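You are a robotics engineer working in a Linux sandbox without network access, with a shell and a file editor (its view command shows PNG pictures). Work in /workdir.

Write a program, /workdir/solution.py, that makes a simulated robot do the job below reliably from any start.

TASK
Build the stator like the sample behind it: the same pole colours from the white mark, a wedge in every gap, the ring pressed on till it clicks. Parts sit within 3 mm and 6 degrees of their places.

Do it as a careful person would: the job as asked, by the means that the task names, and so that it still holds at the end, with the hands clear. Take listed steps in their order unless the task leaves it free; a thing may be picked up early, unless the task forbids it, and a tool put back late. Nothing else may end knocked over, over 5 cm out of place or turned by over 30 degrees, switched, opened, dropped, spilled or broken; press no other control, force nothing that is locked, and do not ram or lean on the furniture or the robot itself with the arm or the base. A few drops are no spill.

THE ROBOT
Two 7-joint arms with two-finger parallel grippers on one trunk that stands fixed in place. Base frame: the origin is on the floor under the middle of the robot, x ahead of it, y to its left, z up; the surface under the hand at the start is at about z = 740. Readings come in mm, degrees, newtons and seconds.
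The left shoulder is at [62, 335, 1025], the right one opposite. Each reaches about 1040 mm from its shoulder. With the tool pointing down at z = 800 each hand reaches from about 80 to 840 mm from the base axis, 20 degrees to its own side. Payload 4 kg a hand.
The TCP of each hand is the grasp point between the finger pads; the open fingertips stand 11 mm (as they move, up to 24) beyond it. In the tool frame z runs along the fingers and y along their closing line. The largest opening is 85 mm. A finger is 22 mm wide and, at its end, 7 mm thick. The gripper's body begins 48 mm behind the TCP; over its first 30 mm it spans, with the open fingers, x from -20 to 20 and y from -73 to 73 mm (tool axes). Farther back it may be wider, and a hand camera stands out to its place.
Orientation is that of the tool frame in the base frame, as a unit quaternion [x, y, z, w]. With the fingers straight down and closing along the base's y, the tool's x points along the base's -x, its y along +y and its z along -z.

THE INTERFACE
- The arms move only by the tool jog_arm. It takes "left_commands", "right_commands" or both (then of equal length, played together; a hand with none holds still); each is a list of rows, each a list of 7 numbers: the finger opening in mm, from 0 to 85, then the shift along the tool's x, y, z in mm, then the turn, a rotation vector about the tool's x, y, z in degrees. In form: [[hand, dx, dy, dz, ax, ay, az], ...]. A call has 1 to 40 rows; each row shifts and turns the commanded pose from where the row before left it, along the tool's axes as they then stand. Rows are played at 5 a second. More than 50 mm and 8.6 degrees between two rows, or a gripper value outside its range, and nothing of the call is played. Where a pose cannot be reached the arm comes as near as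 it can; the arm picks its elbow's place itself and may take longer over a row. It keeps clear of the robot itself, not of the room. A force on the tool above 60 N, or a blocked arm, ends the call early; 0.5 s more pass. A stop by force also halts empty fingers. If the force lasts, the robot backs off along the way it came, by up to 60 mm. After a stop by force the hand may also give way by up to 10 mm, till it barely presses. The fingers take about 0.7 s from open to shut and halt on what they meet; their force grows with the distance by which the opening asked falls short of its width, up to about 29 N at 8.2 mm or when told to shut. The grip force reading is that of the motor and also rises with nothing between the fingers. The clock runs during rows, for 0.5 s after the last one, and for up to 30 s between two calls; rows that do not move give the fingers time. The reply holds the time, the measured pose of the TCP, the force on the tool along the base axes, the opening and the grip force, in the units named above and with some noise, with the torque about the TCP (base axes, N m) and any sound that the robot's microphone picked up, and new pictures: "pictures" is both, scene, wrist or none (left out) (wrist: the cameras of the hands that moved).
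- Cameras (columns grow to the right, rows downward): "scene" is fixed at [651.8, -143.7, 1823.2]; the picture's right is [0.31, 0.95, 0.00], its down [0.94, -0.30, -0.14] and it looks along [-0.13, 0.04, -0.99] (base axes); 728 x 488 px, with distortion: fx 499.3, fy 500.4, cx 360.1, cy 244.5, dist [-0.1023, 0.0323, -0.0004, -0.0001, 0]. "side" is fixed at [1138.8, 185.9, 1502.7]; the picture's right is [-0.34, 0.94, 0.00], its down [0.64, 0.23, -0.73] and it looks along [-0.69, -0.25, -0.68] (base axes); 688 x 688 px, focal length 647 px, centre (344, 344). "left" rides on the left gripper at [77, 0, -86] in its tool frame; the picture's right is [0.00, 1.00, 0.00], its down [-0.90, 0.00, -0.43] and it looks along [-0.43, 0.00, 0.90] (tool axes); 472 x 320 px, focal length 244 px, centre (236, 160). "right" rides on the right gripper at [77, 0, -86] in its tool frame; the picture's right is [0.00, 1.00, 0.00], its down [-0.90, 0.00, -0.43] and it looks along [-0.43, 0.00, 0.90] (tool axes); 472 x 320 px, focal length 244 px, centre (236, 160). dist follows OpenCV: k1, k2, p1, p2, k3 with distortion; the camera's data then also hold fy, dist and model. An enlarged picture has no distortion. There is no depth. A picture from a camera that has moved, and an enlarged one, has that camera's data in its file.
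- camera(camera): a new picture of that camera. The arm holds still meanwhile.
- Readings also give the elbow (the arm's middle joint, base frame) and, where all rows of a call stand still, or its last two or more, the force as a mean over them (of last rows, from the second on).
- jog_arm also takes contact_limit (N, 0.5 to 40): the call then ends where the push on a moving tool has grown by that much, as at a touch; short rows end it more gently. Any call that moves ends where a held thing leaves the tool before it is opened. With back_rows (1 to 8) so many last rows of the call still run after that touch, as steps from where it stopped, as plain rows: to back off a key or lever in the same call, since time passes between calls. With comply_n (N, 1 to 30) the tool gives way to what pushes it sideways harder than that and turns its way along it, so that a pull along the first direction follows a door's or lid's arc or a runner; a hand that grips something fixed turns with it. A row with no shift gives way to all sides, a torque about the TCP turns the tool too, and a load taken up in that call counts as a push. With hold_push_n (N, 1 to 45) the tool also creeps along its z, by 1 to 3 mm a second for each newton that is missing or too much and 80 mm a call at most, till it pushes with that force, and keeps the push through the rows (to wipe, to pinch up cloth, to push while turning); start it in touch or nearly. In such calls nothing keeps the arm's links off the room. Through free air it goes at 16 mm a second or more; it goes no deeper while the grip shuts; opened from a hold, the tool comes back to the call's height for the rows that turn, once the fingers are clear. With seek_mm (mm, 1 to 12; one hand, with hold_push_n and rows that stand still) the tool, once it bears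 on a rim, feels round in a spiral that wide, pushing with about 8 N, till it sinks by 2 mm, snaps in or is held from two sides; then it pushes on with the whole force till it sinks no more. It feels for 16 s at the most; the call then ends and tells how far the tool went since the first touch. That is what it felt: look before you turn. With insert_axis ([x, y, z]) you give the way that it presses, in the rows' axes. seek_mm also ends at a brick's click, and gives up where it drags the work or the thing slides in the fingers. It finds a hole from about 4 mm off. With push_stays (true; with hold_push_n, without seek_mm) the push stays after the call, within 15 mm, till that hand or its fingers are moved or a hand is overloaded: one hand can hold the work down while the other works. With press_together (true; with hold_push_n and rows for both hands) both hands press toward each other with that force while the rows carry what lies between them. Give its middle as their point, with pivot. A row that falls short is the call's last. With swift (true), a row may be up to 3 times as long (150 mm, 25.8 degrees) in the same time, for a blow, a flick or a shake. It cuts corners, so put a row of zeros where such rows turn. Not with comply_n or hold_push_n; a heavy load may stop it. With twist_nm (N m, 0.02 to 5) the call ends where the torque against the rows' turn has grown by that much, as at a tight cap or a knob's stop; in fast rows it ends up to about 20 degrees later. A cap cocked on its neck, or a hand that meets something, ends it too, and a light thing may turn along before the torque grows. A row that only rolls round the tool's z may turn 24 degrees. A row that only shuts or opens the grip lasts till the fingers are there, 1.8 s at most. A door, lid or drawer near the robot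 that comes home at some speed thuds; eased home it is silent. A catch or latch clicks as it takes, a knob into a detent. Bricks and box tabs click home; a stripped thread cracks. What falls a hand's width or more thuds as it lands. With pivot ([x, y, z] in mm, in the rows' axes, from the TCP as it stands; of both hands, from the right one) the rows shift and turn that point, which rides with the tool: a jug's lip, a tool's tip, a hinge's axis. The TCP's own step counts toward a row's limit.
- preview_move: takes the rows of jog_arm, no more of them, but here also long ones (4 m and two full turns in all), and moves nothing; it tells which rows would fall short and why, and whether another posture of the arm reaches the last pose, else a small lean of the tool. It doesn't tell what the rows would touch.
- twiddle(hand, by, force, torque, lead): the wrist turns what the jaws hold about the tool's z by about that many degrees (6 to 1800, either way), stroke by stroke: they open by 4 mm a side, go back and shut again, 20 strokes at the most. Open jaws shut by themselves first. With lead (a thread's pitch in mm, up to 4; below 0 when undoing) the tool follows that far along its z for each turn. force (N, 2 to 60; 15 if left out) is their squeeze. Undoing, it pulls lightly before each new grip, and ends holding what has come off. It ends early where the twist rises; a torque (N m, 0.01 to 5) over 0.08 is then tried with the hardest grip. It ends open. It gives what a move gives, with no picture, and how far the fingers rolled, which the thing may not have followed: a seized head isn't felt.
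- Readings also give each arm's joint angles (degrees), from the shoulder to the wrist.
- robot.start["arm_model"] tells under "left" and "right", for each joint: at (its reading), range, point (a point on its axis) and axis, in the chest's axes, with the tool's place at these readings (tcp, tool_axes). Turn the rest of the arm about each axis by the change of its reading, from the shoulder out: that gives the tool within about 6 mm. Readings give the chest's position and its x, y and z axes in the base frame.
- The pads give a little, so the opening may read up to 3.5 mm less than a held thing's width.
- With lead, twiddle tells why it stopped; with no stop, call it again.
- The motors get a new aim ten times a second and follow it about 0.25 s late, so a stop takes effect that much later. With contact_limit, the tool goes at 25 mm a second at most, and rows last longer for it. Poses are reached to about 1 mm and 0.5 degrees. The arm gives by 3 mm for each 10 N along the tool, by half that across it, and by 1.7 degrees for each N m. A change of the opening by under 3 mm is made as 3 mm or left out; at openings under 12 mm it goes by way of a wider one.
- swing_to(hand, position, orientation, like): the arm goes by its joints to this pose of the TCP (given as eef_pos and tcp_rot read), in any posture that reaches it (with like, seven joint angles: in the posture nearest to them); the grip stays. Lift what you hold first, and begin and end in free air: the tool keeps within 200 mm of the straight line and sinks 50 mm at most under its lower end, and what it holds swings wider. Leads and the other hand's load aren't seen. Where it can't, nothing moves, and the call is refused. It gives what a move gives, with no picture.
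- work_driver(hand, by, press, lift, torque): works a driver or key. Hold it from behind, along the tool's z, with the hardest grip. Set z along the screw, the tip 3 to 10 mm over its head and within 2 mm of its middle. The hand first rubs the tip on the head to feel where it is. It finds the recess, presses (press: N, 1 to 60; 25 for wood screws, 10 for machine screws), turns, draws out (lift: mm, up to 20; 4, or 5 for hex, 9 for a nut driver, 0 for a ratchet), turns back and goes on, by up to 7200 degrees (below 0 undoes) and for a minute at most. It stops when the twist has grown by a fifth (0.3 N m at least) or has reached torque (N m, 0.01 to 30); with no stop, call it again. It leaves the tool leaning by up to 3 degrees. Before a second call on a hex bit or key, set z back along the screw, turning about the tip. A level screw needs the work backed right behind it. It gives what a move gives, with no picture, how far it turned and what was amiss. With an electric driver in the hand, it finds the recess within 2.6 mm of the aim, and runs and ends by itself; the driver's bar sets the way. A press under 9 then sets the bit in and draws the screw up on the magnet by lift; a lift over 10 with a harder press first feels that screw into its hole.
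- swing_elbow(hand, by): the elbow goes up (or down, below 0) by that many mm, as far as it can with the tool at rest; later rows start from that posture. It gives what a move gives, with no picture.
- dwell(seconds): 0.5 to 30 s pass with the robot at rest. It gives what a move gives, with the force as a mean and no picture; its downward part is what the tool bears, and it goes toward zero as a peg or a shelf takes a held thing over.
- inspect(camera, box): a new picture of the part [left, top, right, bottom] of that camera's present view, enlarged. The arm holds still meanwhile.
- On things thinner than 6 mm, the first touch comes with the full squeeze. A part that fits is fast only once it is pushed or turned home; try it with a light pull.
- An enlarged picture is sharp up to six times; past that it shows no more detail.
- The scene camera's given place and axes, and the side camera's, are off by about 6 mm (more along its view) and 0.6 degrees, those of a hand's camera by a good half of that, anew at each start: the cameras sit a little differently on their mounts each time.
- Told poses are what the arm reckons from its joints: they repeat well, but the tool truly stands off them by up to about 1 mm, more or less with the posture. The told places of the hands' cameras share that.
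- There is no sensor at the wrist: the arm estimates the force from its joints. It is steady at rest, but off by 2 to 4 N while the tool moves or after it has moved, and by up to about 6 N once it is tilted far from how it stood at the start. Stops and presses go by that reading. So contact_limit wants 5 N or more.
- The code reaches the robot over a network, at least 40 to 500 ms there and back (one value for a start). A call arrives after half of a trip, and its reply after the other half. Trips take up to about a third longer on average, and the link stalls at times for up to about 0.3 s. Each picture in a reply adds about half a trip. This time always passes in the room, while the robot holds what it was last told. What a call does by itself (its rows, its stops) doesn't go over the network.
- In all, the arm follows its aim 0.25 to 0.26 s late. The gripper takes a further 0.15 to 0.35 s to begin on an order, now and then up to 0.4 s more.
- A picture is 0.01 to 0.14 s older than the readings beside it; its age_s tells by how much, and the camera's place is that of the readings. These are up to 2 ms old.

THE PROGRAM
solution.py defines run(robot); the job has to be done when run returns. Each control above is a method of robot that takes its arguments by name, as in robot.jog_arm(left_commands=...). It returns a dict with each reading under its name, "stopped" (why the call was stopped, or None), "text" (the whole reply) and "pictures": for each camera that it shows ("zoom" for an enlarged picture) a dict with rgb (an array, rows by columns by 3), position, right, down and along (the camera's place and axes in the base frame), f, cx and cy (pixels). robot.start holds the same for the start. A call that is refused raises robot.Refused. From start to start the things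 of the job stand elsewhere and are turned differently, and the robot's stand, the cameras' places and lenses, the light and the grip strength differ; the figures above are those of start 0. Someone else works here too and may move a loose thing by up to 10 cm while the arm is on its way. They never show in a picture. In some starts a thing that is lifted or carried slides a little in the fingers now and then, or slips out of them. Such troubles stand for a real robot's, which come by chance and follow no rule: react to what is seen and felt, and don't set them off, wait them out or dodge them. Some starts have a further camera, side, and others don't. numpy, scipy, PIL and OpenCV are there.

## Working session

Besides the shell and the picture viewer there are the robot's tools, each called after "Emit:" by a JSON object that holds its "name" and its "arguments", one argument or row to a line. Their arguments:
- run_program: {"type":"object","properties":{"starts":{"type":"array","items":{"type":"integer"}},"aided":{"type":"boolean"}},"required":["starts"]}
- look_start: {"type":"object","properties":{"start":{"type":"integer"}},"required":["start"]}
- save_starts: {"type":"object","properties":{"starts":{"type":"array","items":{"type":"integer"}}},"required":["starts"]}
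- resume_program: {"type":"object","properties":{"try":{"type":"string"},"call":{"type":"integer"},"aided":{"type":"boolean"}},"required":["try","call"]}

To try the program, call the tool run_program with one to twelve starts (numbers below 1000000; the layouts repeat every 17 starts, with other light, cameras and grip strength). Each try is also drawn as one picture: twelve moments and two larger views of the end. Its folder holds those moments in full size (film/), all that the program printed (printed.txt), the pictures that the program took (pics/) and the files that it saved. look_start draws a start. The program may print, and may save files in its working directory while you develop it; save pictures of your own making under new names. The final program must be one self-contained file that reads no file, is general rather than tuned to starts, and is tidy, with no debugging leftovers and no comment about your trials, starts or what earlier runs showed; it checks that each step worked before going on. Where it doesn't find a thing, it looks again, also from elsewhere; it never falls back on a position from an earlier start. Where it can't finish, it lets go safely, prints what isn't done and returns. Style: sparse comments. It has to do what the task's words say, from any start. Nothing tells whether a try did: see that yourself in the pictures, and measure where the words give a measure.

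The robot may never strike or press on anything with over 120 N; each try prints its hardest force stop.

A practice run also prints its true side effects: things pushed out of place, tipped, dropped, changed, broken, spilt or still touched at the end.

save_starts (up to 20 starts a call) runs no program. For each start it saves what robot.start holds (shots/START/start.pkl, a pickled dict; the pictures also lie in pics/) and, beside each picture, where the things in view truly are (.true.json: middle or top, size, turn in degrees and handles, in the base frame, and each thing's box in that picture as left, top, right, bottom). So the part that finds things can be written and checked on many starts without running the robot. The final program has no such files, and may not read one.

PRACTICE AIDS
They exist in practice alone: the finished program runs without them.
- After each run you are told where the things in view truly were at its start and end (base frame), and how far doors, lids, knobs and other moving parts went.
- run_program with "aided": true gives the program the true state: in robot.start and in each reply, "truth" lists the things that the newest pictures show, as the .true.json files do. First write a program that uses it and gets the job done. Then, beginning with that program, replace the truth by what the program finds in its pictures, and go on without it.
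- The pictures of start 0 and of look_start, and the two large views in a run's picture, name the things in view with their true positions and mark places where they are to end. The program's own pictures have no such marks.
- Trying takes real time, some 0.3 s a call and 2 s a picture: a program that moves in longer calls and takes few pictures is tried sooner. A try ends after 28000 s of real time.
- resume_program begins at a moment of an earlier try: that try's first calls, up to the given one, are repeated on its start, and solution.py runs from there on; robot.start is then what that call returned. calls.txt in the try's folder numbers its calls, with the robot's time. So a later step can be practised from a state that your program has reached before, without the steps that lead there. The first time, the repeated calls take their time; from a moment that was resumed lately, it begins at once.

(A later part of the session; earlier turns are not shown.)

View /workdir/my/o.jpg

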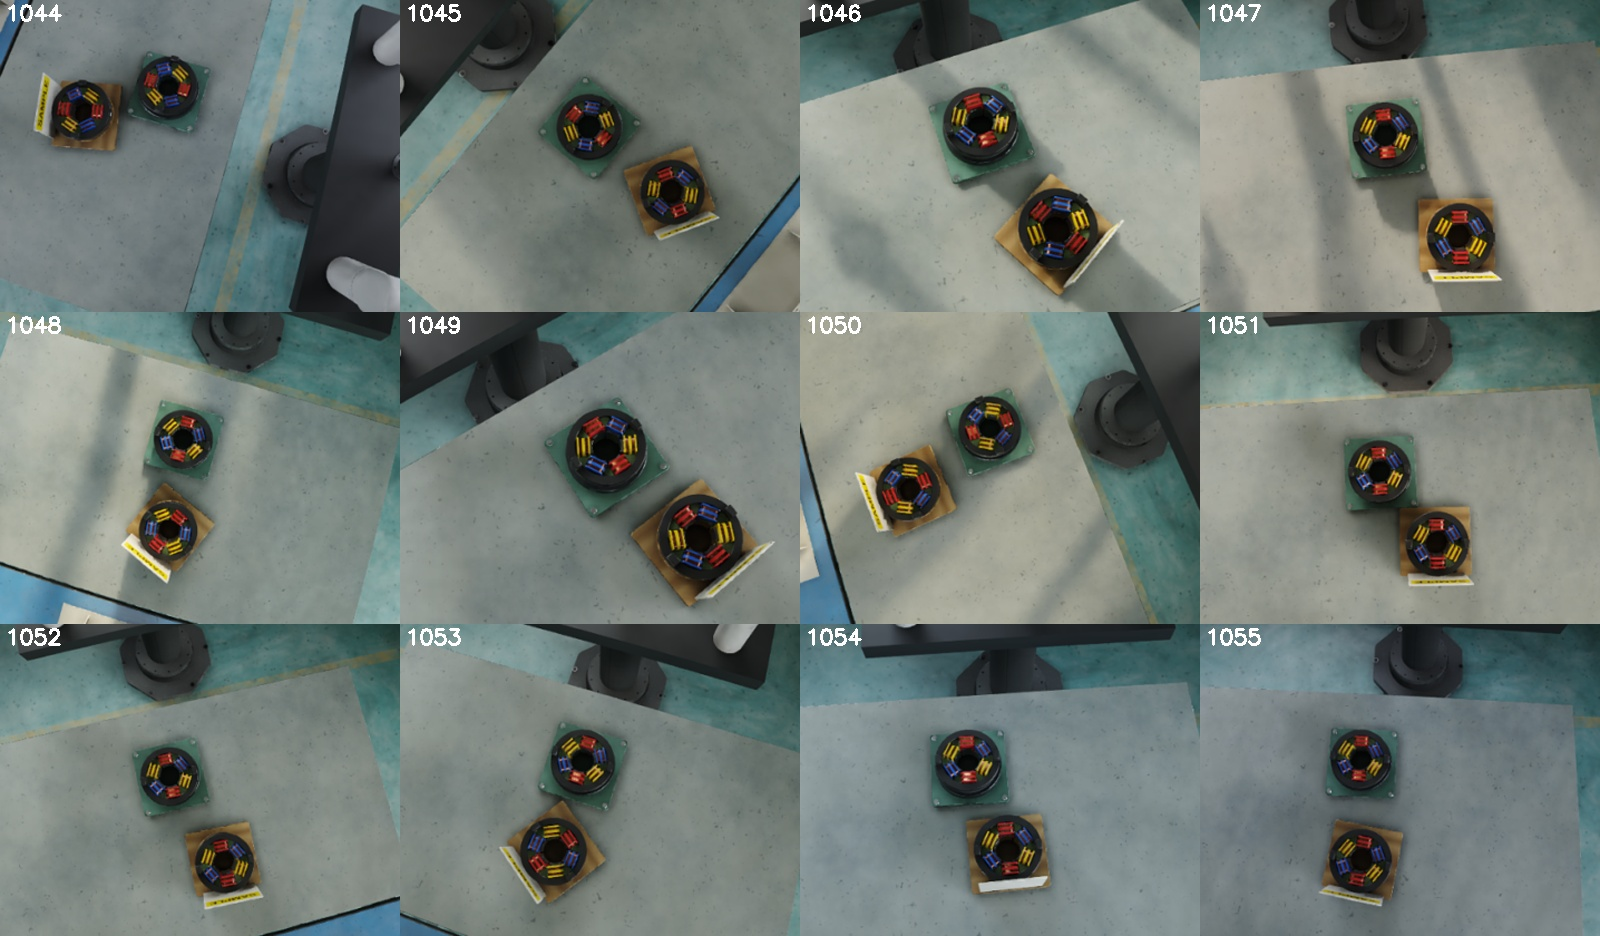

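Emit:
{"name": "run_program", "arguments": {
  "starts": [1056,1057,1058,1059,1060,2001,2004,2007,2010,2013,2016,2019],
  "aided": false
}}

```text
start 1056: the program ran to its end; ended at 535 s after 264 calls; force stops 0; side effects: none; picture: runs/039_start1056/film.png
truly, at the start (base frame, mm): red pole middle [605.0, 231.0, 773.0], turned -109.0 degrees; coil wedge middle [391.0, -169.0, 766.0], turned 96.0 degrees; yellow pole middle [413.0, 184.0, 773.0], turned 44.0 degrees; coil wedge middle [395.0, -219.0, 766.0], turned -49.0 degrees; blue pole middle [407.0, 348.0, 773.0], turned -156.0 degrees; coil wedge middle [409.0, -288.0, 766.0], turned 156.0 degrees; red pole middle [650.0, 361.0, 773.0], turned 69.0 degrees; coil wedge middle [462.0, -147.0, 766.0], turned -21.0 degrees; yellow pole middle [634.0, 140.0, 773.0], turned -71.0 degrees; coil wedge middle [476.0, -263.0, 766.0], turned -101.0 degrees; blue pole middle [411.0, 261.0, 773.0], turned -167.0 degrees; coil wedge middle [542.0, -242.0, 766.0], turned -142.0 degrees; locking ring middle [679.0, -287.0, 756.0], turned -84.0 degrees; sample stator middle [837.0, 131.0, 815.0], turned -122.0 degrees
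truly, at the end (base frame, mm): red pole middle [603.0, -20.0, 787.0], turned 0.0 degrees; coil wedge middle [602.0, -47.0, 780.0], turned -29.0 degrees; yellow pole middle [531.0, -61.0, 787.0], turned -119.0 degrees; coil wedge middle [555.0, -73.0, 780.0], turned -90.0 degrees; blue pole middle [578.0, -61.0, 787.0], turned -60.0 degrees; coil wedge middle [508.0, -47.0, 780.0], turned -150.0 degrees; red pole middle [507.0, -20.0, 787.0], turned -180.0 degrees; coil wedge middle [555.0, 34.0, 780.0], turned 90.0 degrees; yellow pole middle [579.0, 21.0, 787.0], turned 61.0 degrees; coil wedge middle [601.0, 7.0, 780.0], turned 31.0 degrees; blue pole middle [531.0, 22.0, 787.0], turned 120.0 degrees; coil wedge middle [508.0, 7.0, 780.0], turned 150.0 degrees; locking ring middle [555.0, -20.0, 817.0], turned 90.0 degrees
Done: poles and wedges are seated and the ring has clicked.

start 1057: the program ran to its end; ended at 634 s after 278 calls; force stops 0; side effects: none; picture: runs/039_start1057/film.png
truly, at the start (base frame, mm): red pole middle [691.0, 189.0, 773.0], turned -62.0 degrees; coil wedge middle [546.0, -156.0, 766.0], turned -103.0 degrees; yellow pole middle [573.0, 131.0, 773.0], turned 29.0 degrees; coil wedge middle [632.0, -365.0, 766.0], turned -34.0 degrees; blue pole middle [525.0, 300.0, 773.0], turned -159.0 degrees; coil wedge middle [636.0, -433.0, 766.0], turned -146.0 degrees; red pole middle [710.0, 315.0, 773.0], turned 65.0 degrees; coil wedge middle [686.0, -192.0, 766.0], turned -1.0 degrees; yellow pole middle [700.0, 79.0, 773.0], turned -174.0 degrees; coil wedge middle [590.0, -206.0, 766.0], turned 104.0 degrees; blue pole middle [484.0, 124.0, 773.0], turned 155.0 degrees; coil wedge middle [606.0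, -307.0, 766.0], turned -140.0 degrees; locking ring middle [840.0, -214.0, 756.0], turned -78.0 degrees
truly, at the end (base frame, mm): red pole middle [607.0, -70.0, 787.0], turned 180.0 degrees; coil wedge middle [608.0, -97.0, 780.0], turned -150.0 degrees; yellow pole middle [631.0, -111.0, 787.0], turned -119.0 degrees; coil wedge middle [702.0, -43.0, 780.0], turned 31.0 degrees; blue pole middle [679.0, -111.0, 787.0], turned -60.0 degrees; coil wedge middle [655.0, -17.0, 780.0], turned 90.0 degrees; red pole middle [703.0, -70.0, 787.0], turned 0.0 degrees; coil wedge middle [608.0, -44.0, 780.0], turned 150.0 degrees; yellow pole middle [678.0, -29.0, 787.0], turned 59.0 degrees; coil wedge middle [655.0, -124.0, 780.0], turned -89.0 degrees; blue pole middle [631.0, -29.0, 787.0], turned 120.0 degrees; coil wedge middle [701.0, -97.0, 780.0], turned -30.0 degrees; locking ring middle [655.0, -70.0, 817.0], turned -90.0 degrees
Done: poles and wedges are seated and the ring has clicked.

start 1058: the program ran to its end; ended at 910 s after 348 calls; force stops 0; side effects: none; picture: runs/039_start1058/film.png
truly, at the start (base frame, mm): red pole middle [741.0, 187.0, 773.0], turned -98.0 degrees; coil wedge middle [497.0, -216.0, 766.0], turned -71.0 degrees; yellow pole middle [502.0, 70.0, 773.0], turned 7.0 degrees; coil wedge middle [482.0, -271.0, 766.0], turned -68.0 degrees; blue pole middle [549.0, 243.0, 773.0], turned 158.0 degrees; coil wedge middle [490.0, -412.0, 766.0], turned -85.0 degrees; red pole middle [716.0, 300.0, 773.0], turned -3.0 degrees; coil wedge middle [537.0, -329.0, 766.0], turned -1.0 degrees; yellow pole middle [731.0, 42.0, 773.0], turned -65.0 degrees; coil wedge middle [536.0, -269.0, 766.0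], turned -121.0 degrees; blue pole middle [583.0, 171.0, 773.0], turned 176.0 degrees; coil wedge middle [555.0, -483.0, 766.0], turned -108.0 degrees; locking ring middle [733.0, -302.0, 756.0], turned -61.0 degrees
truly, at the end (base frame, mm): red pole middle [607.0, -120.0, 787.0], turned -180.0 degrees; coil wedge middle [702.0, -147.0, 780.0], turned -30.0 degrees; yellow pole middle [631.0, -161.0, 787.0], turned -120.0 degrees; coil wedge middle [609.0, -146.0, 780.0], turned -150.0 degrees; blue pole middle [631.0, -78.0, 787.0], turned 120.0 degrees; coil wedge middle [655.0, -173.0, 780.0], turned -89.0 degrees; red pole middle [702.0, -120.0, 787.0], turned 1.0 degrees; coil wedge middle [655.0, -66.0, 780.0], turned 91.0 degrees; yellow pole middle [679.0, -79.0, 787.0], turned 60.0 degrees; coil wedge middle [702.0, -93.0, 780.0], turned 30.0 degrees; blue pole middle [679.0, -162.0, 787.0], turned -59.0 degrees; coil wedge middle [609.0, -93.0, 780.0], turned 149.0 degrees; locking ring middle [655.0, -120.0, 817.0], turned 90.0 degrees
Trying again: the yellow pole slipped out of the fingers
Trying again: no yellow pole is to be seen at 656, -119
Trying again: the red pole slipped out of the fingers
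Trying again: no yellow pole is to be seen at 607, -190
Done: poles and wedges are seated and the ring has clicked.

start 1059: the program ran to its end; ended at 663 s after 289 calls; force stops 0; side effects: none; picture: runs/039_start1059/film.png
truly, at the start (base frame, mm): red pole middle [667.0, 176.0, 773.0], turned -162.0 degrees; coil wedge middle [583.0, -395.0, 766.0], turned -51.0 degrees; yellow pole middle [518.0, 79.0, 773.0], turned -9.0 degrees; coil wedge middle [480.0, -303.0, 766.0], turned -74.0 degrees; blue pole middle [530.0, 240.0, 773.0], turned -165.0 degrees; coil wedge middle [441.0, -415.0, 766.0], turned -160.0 degrees; red pole middle [605.0, 155.0, 773.0], turned 86.0 degrees; coil wedge middle [455.0, -237.0, 766.0], turned 17.0 degrees; yellow pole middle [671.0, 50.0, 773.0], turned -108.0 degrees; coil wedge middle [527.0, -367.0, 766.0], turned 69.0 degrees; blue pole middle [596.0, 41.0, 773.0], turned 169.0 degrees; coil wedge middle [637.0, -496.0, 766.0], turned 23.0 degrees; locking ring middle [731.0, -294.0, 756.0], turned -50.0 degrees
truly, at the end (base frame, mm): red pole middle [558.0, -120.0, 787.0], turned 179.0 degrees; coil wedge middle [605.0, -67.0, 780.0], turned 90.0 degrees; yellow pole middle [581.0, -161.0, 787.0], turned -120.0 degrees; coil wedge middle [652.0, -147.0, 780.0], turned -30.0 degrees; blue pole middle [581.0, -78.0, 787.0], turned 120.0 degrees; coil wedge middle [558.0, -147.0, 780.0], turned -151.0 degrees; red pole middle [653.0, -120.0, 787.0], turned 0.0 degrees; coil wedge middle [605.0, -174.0, 780.0], turned -89.0 degrees; yellow pole middle [629.0, -79.0, 787.0], turned 61.0 degrees; coil wedge middle [652.0, -93.0, 780.0], turned 31.0 degrees; blue pole middle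 [628.0, -162.0, 787.0], turned -59.0 degrees; coil wedge middle [558.0, -94.0, 780.0], turned 150.0 degrees; locking ring middle [605.0, -120.0, 817.0], turned -89.0 degrees
Trying again: no blue pole is to be seen at 598, 37
Done: poles and wedges are seated and the ring has clicked.

start 1060: the program ran to its end; ended at 511 s after 253 calls; force stops 0; side effects: none; picture: runs/039_start1060/film.png
truly, at the start (base frame, mm): red pole middle [583.0, 205.0, 773.0], turned -121.0 degrees; coil wedge middle [416.0, -137.0, 766.0], turned -85.0 degrees; yellow pole middle [389.0, 114.0, 773.0], turned -175.0 degrees; coil wedge middle [412.0, -232.0, 766.0], turned -58.0 degrees; blue pole middle [420.0, 298.0, 773.0], turned 178.0 degrees; coil wedge middle [419.0, -393.0, 766.0], turned -72.0 degrees; red pole middle [519.0, 283.0, 773.0], turned 28.0 degrees; coil wedge middle [471.0, -252.0, 766.0], turned -19.0 degrees; yellow pole middle [598.0, 73.0, 773.0], turned -124.0 degrees; coil wedge middle [401.0, -282.0, 766.0], turned 73.0 degrees; blue pole middle [498.0, 151.0, 773.0], turned 157.0 degrees; coil wedge middle [509.0, -318.0, 766.0], turned -83.0 degrees; locking ring middle [650.0, -320.0, 756.0], turned -87.0 degrees
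truly, at the end (base frame, mm): red pole middle [508.0, -70.0, 787.0], turned 179.0 degrees; coil wedge middle [601.0, -44.0, 780.0], turned 31.0 degrees; yellow pole middle [531.0, -111.0, 787.0], turned -120.0 degrees; coil wedge middle [602.0, -97.0, 780.0], turned -30.0 degrees; blue pole middle [579.0, -111.0, 787.0], turned -59.0 degrees; coil wedge middle [555.0, -124.0, 780.0], turned -89.0 degrees; red pole middle [603.0, -70.0, 787.0], turned 1.0 degrees; coil wedge middle [556.0, -17.0, 780.0], turned 91.0 degrees; yellow pole middle [579.0, -29.0, 787.0], turned 61.0 degrees; coil wedge middle [508.0, -97.0, 780.0], turned -150.0 degrees; blue pole middle [531.0, -28.0, 787.0], turned 120.0 degrees; coil wedge middle [509.0, -43.0, 780.0], turned 150.0 degrees; locking ring middle [555.0, -70.0, 817.0], turned 91.0 degrees
Done: poles and wedges are seated and the ring has clicked.

start 2001: the program ran to its end; ended at 619 s after 261 calls; force stops 0; side effects: none; picture: runs/039_start2001/film.png
truly, at the start (base frame, mm): red pole middle [671.0, 278.0, 773.0], turned -69.0 degrees; coil wedge middle [537.0, -159.0, 766.0], turned -62.0 degrees; yellow pole middle [400.0, 177.0, 773.0], turned 7.0 degrees; coil wedge middle [431.0, -267.0, 766.0], turned -22.0 degrees; blue pole middle [410.0, 270.0, 773.0], turned -146.0 degrees; coil wedge middle [551.0, -300.0, 766.0], turned 108.0 degrees; red pole middle [517.0, 203.0, 773.0], turned -12.0 degrees; coil wedge middle [473.0, -166.0, 766.0], turned -29.0 degrees; yellow pole middle [624.0, 187.0, 773.0], turned -81.0 degrees; coil wedge middle [410.0, -194.0, 766.0], turned 76.0 degrees; blue pole middle [601.0, 272.0, 773.0], turned 37.0 degrees; coil wedge middle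 [496.0, -318.0, 766.0], turned -128.0 degrees; locking ring middle [699.0, -206.0, 756.0], turned -69.0 degrees
truly, at the end (base frame, mm): red pole middle [507.0, -20.0, 787.0], turned -180.0 degrees; coil wedge middle [509.0, 7.0, 780.0], turned 150.0 degrees; yellow pole middle [531.0, -61.0, 787.0], turned -120.0 degrees; coil wedge middle [509.0, -46.0, 780.0], turned -149.0 degrees; blue pole middle [579.0, -61.0, 787.0], turned -60.0 degrees; coil wedge middle [555.0, 34.0, 780.0], turned 90.0 degrees; red pole middle [603.0, -21.0, 787.0], turned 1.0 degrees; coil wedge middle [601.0, 6.0, 780.0], turned 31.0 degrees; yellow pole middle [579.0, 22.0, 787.0], turned 60.0 degrees; coil wedge middle [555.0, -73.0, 780.0], turned -90.0 degrees; blue pole middle [531.0, 21.0, 787.0], turned 120.0 degrees; coil wedge middle [601.0, -47.0, 780.0], turned -29.0 degrees; locking ring middle [555.0, -20.0, 817.0], turned 91.0 degrees
Done: poles and wedges are seated and the ring has clicked.

start 2004: the program ran to its end; ended at 706 s after 339 calls; force stops 0; side effects: none; picture: runs/039_start2004/film.png
truly, at the start (base frame, mm): red pole middle [710.0, 181.0, 773.0], turned -101.0 degrees; coil wedge middle [529.0, -260.0, 766.0], turned -85.0 degrees; yellow pole middle [605.0, 96.0, 773.0], turned 41.0 degrees; coil wedge middle [485.0, -332.0, 766.0], turned -57.0 degrees; blue pole middle [642.0, 187.0, 773.0], turned 173.0 degrees; coil wedge middle [638.0, -312.0, 766.0], turned -160.0 degrees; red pole middle [633.0, 320.0, 773.0], turned -131.0 degrees; coil wedge middle [583.0, -273.0, 766.0], turned -35.0 degrees; yellow pole middle [742.0, 110.0, 773.0], turned -97.0 degrees; coil wedge middle [555.0, -214.0,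 766.0], turned 167.0 degrees; blue pole middle [526.0, 81.0, 773.0], turned 136.0 degrees; coil wedge middle [678.0, -396.0, 766.0], turned -120.0 degrees; locking ring middle [858.0, -294.0, 756.0], turned -50.0 degrees
truly, at the end (base frame, mm): red pole middle [607.0, -70.0, 787.0], turned 179.0 degrees; coil wedge middle [655.0, -123.0, 780.0], turned -90.0 degrees; yellow pole middle [631.0, -111.0, 787.0], turned -119.0 degrees; coil wedge middle [608.0, -97.0, 780.0], turned -150.0 degrees; blue pole middle [679.0, -111.0, 787.0], turned -60.0 degrees; coil wedge middle [655.0, -16.0, 780.0], turned 90.0 degrees; red pole middle [702.0, -70.0, 787.0], turned 0.0 degrees; coil wedge middle [701.0, -43.0, 780.0], turned 29.0 degrees; yellow pole middle [678.0, -29.0, 787.0], turned 59.0 degrees; coil wedge middle [701.0, -97.0, 780.0], turned -29.0 degrees; blue pole middle [632.0, -29.0, 787.0], turned 120.0 degrees; coil wedge middle [609.0, -44.0, 780.0], turned 151.0 degrees; locking ring middle [655.0, -70.0, 817.0], turned -90.0 degrees
Trying again: the red pole slipped out of the fingers
Trying again: no red pole is to be seen at 654, -70
Done: poles and wedges are seated and the ring has clicked.

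start 2007: the program ran to its end; ended at 748 s after 303 calls; force stops 0; side effects: none; picture: runs/039_start2007/film.png
truly, at the start (base frame, mm): red pole middle [784.0, 124.0, 773.0], turned -62.0 degrees; coil wedge middle [639.0, -301.0, 766.0], turned 65.0 degrees; yellow pole middle [715.0, -49.0, 773.0], turned 40.0 degrees; coil wedge middle [491.0, -334.0, 766.0], turned -87.0 degrees; blue pole middle [489.0, 201.0, 773.0], turned 156.0 degrees; coil wedge middle [504.0, -433.0, 766.0], turned -141.0 degrees; red pole middle [629.0, 214.0, 773.0], turned 97.0 degrees; coil wedge middle [580.0, -314.0, 766.0], turned 8.0 degrees; yellow pole middle [781.0, -9.0, 773.0], turned -95.0 degrees; coil wedge middle [587.0, -401.0, 766.0], turned 62.0 degrees; blue pole middle [576.0, -23.0, 773.0], turned 161.0 degrees; coil wedge middle [606.0, -500.0, 766.0], turned -89.0 degrees; locking ring middle [741.0, -461.0, 756.0], turned 177.0 degrees
truly, at the end (base frame, mm): red pole middle [703.0, -170.0, 787.0], turned -1.0 degrees; coil wedge middle [609.0, -142.0, 780.0], turned 150.0 degrees; yellow pole middle [631.0, -211.0, 787.0], turned -119.0 degrees; coil wedge middle [609.0, -196.0, 780.0], turned -149.0 degrees; blue pole middle [631.0, -128.0, 787.0], turned 120.0 degrees; coil wedge middle [655.0, -223.0, 780.0], turned -90.0 degrees; red pole middle [607.0, -170.0, 787.0], turned -179.0 degrees; coil wedge middle [702.0, -197.0, 780.0], turned -30.0 degrees; yellow pole middle [679.0, -129.0, 787.0], turned 60.0 degrees; coil wedge middle [702.0, -143.0, 780.0], turned 30.0 degrees; blue pole middle [679.0, -211.0, 787.0], turned -59.0 degrees; coil wedge middle [655.0, -117.0, 780.0], turned 90.0 degrees; locking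 ring middle [655.0, -170.0, 817.0], turned -90.0 degrees
Trying again: no blue pole is to be seen at 574, -21
Done: poles and wedges are seated and the ring has clicked.

start 2010: the program ran to its end; ended at 598 s after 281 calls; force stops 0; side effects: none; picture: runs/039_start2010/film.png
truly, at the start (base frame, mm): red pole middle [741.0, 187.0, 773.0], turned -98.0 degrees; coil wedge middle [497.0, -216.0, 766.0], turned -71.0 degrees; yellow pole middle [502.0, 70.0, 773.0], turned 7.0 degrees; coil wedge middle [482.0, -271.0, 766.0], turned -68.0 degrees; blue pole middle [549.0, 243.0, 773.0], turned 158.0 degrees; coil wedge middle [490.0, -412.0, 766.0], turned -85.0 degrees; red pole middle [716.0, 300.0, 773.0], turned -3.0 degrees; coil wedge middle [537.0, -329.0, 766.0], turned -1.0 degrees; yellow pole middle [731.0, 42.0, 773.0], turned -65.0 degrees; coil wedge middle [536.0, -269.0, 766.0], turned -121.0 degrees; blue pole middle [583.0, 171.0, 773.0], turned 176.0 degrees; coil wedge middle [555.0, -483.0, 766.0], turned -108.0 degrees; locking ring middle [733.0, -302.0, 756.0], turned -61.0 degrees
truly, at the end (base frame, mm): red pole middle [607.0, -120.0, 787.0], turned 180.0 degrees; coil wedge middle [701.0, -147.0, 780.0], turned -30.0 degrees; yellow pole middle [631.0, -161.0, 787.0], turned -120.0 degrees; coil wedge middle [608.0, -147.0, 780.0], turned -150.0 degrees; blue pole middle [631.0, -78.0, 787.0], turned 120.0 degrees; coil wedge middle [654.0, -174.0, 780.0], turned -90.0 degrees; red pole middle [703.0, -120.0, 787.0], turned 0.0 degrees; coil wedge middle [701.0, -94.0, 780.0], turned 30.0 degrees; yellow pole middle [679.0, -79.0, 787.0], turned 60.0 degrees; coil wedge middle [655.0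, -66.0, 780.0], turned 90.0 degrees; blue pole middle [679.0, -162.0, 787.0], turned -60.0 degrees; coil wedge middle [610.0, -94.0, 780.0], turned 150.0 degrees; locking ring middle [655.0, -120.0, 817.0], turned 90.0 degrees
Done: poles and wedges are seated and the ring has clicked.

start 2013: the program ran to its end; ended at 564 s after 260 calls; force stops 0; side effects: none; picture: runs/039_start2013/film.png
truly, at the start (base frame, mm): red pole middle [690.0, 261.0, 773.0], turned -84.0 degrees; coil wedge middle [482.0, -185.0, 766.0], turned -119.0 degrees; yellow pole middle [562.0, 126.0, 773.0], turned 29.0 degrees; coil wedge middle [535.0, -228.0, 766.0], turned -61.0 degrees; blue pole middle [556.0, 376.0, 773.0], turned -167.0 degrees; coil wedge middle [612.0, -413.0, 766.0], turned -93.0 degrees; red pole middle [650.0, 369.0, 773.0], turned 59.0 degrees; coil wedge middle [578.0, -136.0, 766.0], turned -7.0 degrees; yellow pole middle [697.0, 157.0, 773.0], turned -94.0 degrees; coil wedge middle [603.0, -272.0, 766.0], turned 73.0 degrees; blue pole middle [519.0, 256.0, 773.0], turned 174.0 degrees; coil wedge middle [526.0, -348.0, 766.0], turned -22.0 degrees; locking ring middle [748.0, -246.0, 756.0], turned -105.0 degrees; sample stator middle [859.0, 112.0, 815.0], turned -78.0 degrees
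truly, at the end (base frame, mm): red pole middle [607.0, -20.0, 787.0], turned 180.0 degrees; coil wedge middle [608.0, -47.0, 780.0], turned -150.0 degrees; yellow pole middle [631.0, -61.0, 787.0], turned -119.0 degrees; coil wedge middle [702.0, -47.0, 780.0], turned -30.0 degrees; blue pole middle [631.0, 22.0, 787.0], turned 120.0 degrees; coil wedge middle [655.0, 34.0, 780.0], turned 90.0 degrees; red pole middle [703.0, -20.0, 787.0], turned 0.0 degrees; coil wedge middle [608.0, 7.0, 780.0], turned 149.0 degrees; yellow pole middle [679.0, 21.0, 787.0], turned 60.0 degrees; coil wedge middle [702.0, 6.0, 780.0], turned 30.0 degrees; blue pole middle [678.0, -61.0, 787.0], turned -58.0 degrees; coil wedge middle [655.0, -74.0, 780.0], turned -88.0 degrees; locking ring middle [655.0, -20.0, 817.0], turned -91.0 degrees
Done: poles and wedges are seated and the ring has clicked.

start 2016: the program ran to its end; ended at 695 s after 271 calls; force stops 0; side effects: none; picture: runs/039_start2016/film.png
truly, at the start (base frame, mm): red pole middle [781.0, 257.0, 773.0], turned -24.0 degrees; coil wedge middle [538.0, -201.0, 766.0], turned -114.0 degrees; yellow pole middle [509.0, 158.0, 773.0], turned 37.0 degrees; coil wedge middle [491.0, -251.0, 766.0], turned 86.0 degrees; blue pole middle [515.0, 269.0, 773.0], turned -15.0 degrees; coil wedge middle [603.0, -401.0, 766.0], turned -153.0 degrees; red pole middle [647.0, 323.0, 773.0], turned 59.0 degrees; coil wedge middle [575.0, -130.0, 766.0], turned -18.0 degrees; yellow pole middle [666.0, 173.0, 773.0], turned 162.0 degrees; coil wedge middle [586.0, -267.0, 766.0], turned -68.0 degrees; blue pole middle [649.0, 248.0, 773.0], turned -176.0 degrees; coil wedge middle [540.0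, -341.0, 766.0], turned 97.0 degrees; locking ring middle [753.0, -208.0, 756.0], turned -59.0 degrees
truly, at the end (base frame, mm): red pole middle [607.0, -20.0, 787.0], turned -180.0 degrees; coil wedge middle [702.0, -47.0, 780.0], turned -30.0 degrees; yellow pole middle [631.0, -61.0, 787.0], turned -120.0 degrees; coil wedge middle [609.0, -46.0, 780.0], turned -151.0 degrees; blue pole middle [679.0, -61.0, 787.0], turned -59.0 degrees; coil wedge middle [655.0, 34.0, 780.0], turned 90.0 degrees; red pole middle [703.0, -21.0, 787.0], turned 0.0 degrees; coil wedge middle [608.0, 7.0, 780.0], turned 149.0 degrees; yellow pole middle [679.0, 21.0, 787.0], turned 60.0 degrees; coil wedge middle [701.0, 6.0, 780.0], turned 30.0 degrees; blue pole middle [631.0, 21.0, 787.0], turned 120.0 degrees; coil wedge middle [655.0, -73.0, 780.0], turned -90.0 degrees; locking ring middle [655.0, -20.0, 817.0], turned 90.0 degrees
Done: poles and wedges are seated and the ring has clicked.

start 2019: the program ran to its end; ended at 546 s after 267 calls; force stops 0; side effects: none; picture: runs/039_start2019/film.png
truly, at the start (base frame, mm): red pole middle [740.0, 278.0, 773.0], turned -76.0 degrees; coil wedge middle [542.0, -183.0, 766.0], turned -55.0 degrees; yellow pole middle [611.0, 193.0, 773.0], turned -4.0 degrees; coil wedge middle [490.0, -216.0, 766.0], turned -46.0 degrees; blue pole middle [622.0, 327.0, 773.0], turned -68.0 degrees; coil wedge middle [507.0, -313.0, 766.0], turned -52.0 degrees; red pole middle [806.0, 301.0, 773.0], turned 115.0 degrees; coil wedge middle [641.0, -212.0, 766.0], turned 0.0 degrees; yellow pole middle [699.0, 154.0, 773.0], turned 113.0 degrees; coil wedge middle [669.0, -314.0, 766.0], turned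 120.0 degrees; blue pole middle [537.0, 126.0, 773.0], turned -172.0 degrees; coil wedge middle [545.0, -256.0, 766.0], turned -153.0 degrees; locking ring middle [798.0, -234.0, 756.0], turned -78.0 degrees
truly, at the end (base frame, mm): red pole middle [608.0, -20.0, 787.0], turned -180.0 degrees; coil wedge middle [702.0, 7.0, 780.0], turned 31.0 degrees; yellow pole middle [631.0, -61.0, 787.0], turned -119.0 degrees; coil wedge middle [608.0, -47.0, 780.0], turned -149.0 degrees; blue pole middle [631.0, 21.0, 787.0], turned 120.0 degrees; coil wedge middle [655.0, -73.0, 780.0], turned -89.0 degrees; red pole middle [703.0, -21.0, 787.0], turned 1.0 degrees; coil wedge middle [655.0, 34.0, 780.0], turned 90.0 degrees; yellow pole middle [679.0, 21.0, 787.0], turned 59.0 degrees; coil wedge middle [609.0, 7.0, 780.0], turned 151.0 degrees; blue pole middle [679.0, -61.0, 787.0], turned -60.0 degrees; coil wedge middle [702.0, -47.0, 780.0], turned -29.0 degrees; locking ring middle [655.0, -20.0, 817.0], turned -90.0 degrees
Trying again: the ring is no longer where it was seen
Done: poles and wedges are seated and the ring has clicked.
```

```bash
cd /workdir; cmp solution.py runs/039_start2019/solution.py && cmp solution.py runs/038_start1044/solution.py && echo same; grep -c "slipped" runs/03[89]_*/printed.txt | grep -v ":0"; grep -L "^Done" runs/03[89]_*/printed.txt; grep -n "open(\|truth\|pickle\|#D" solution.py
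```

```text
same
runs/038_start1048/printed.txt:1
runs/038_start1051/printed.txt:1
runs/038_start1055/printed.txt:4
runs/039_start1058/printed.txt:2
runs/039_start2004/printed.txt:1
```

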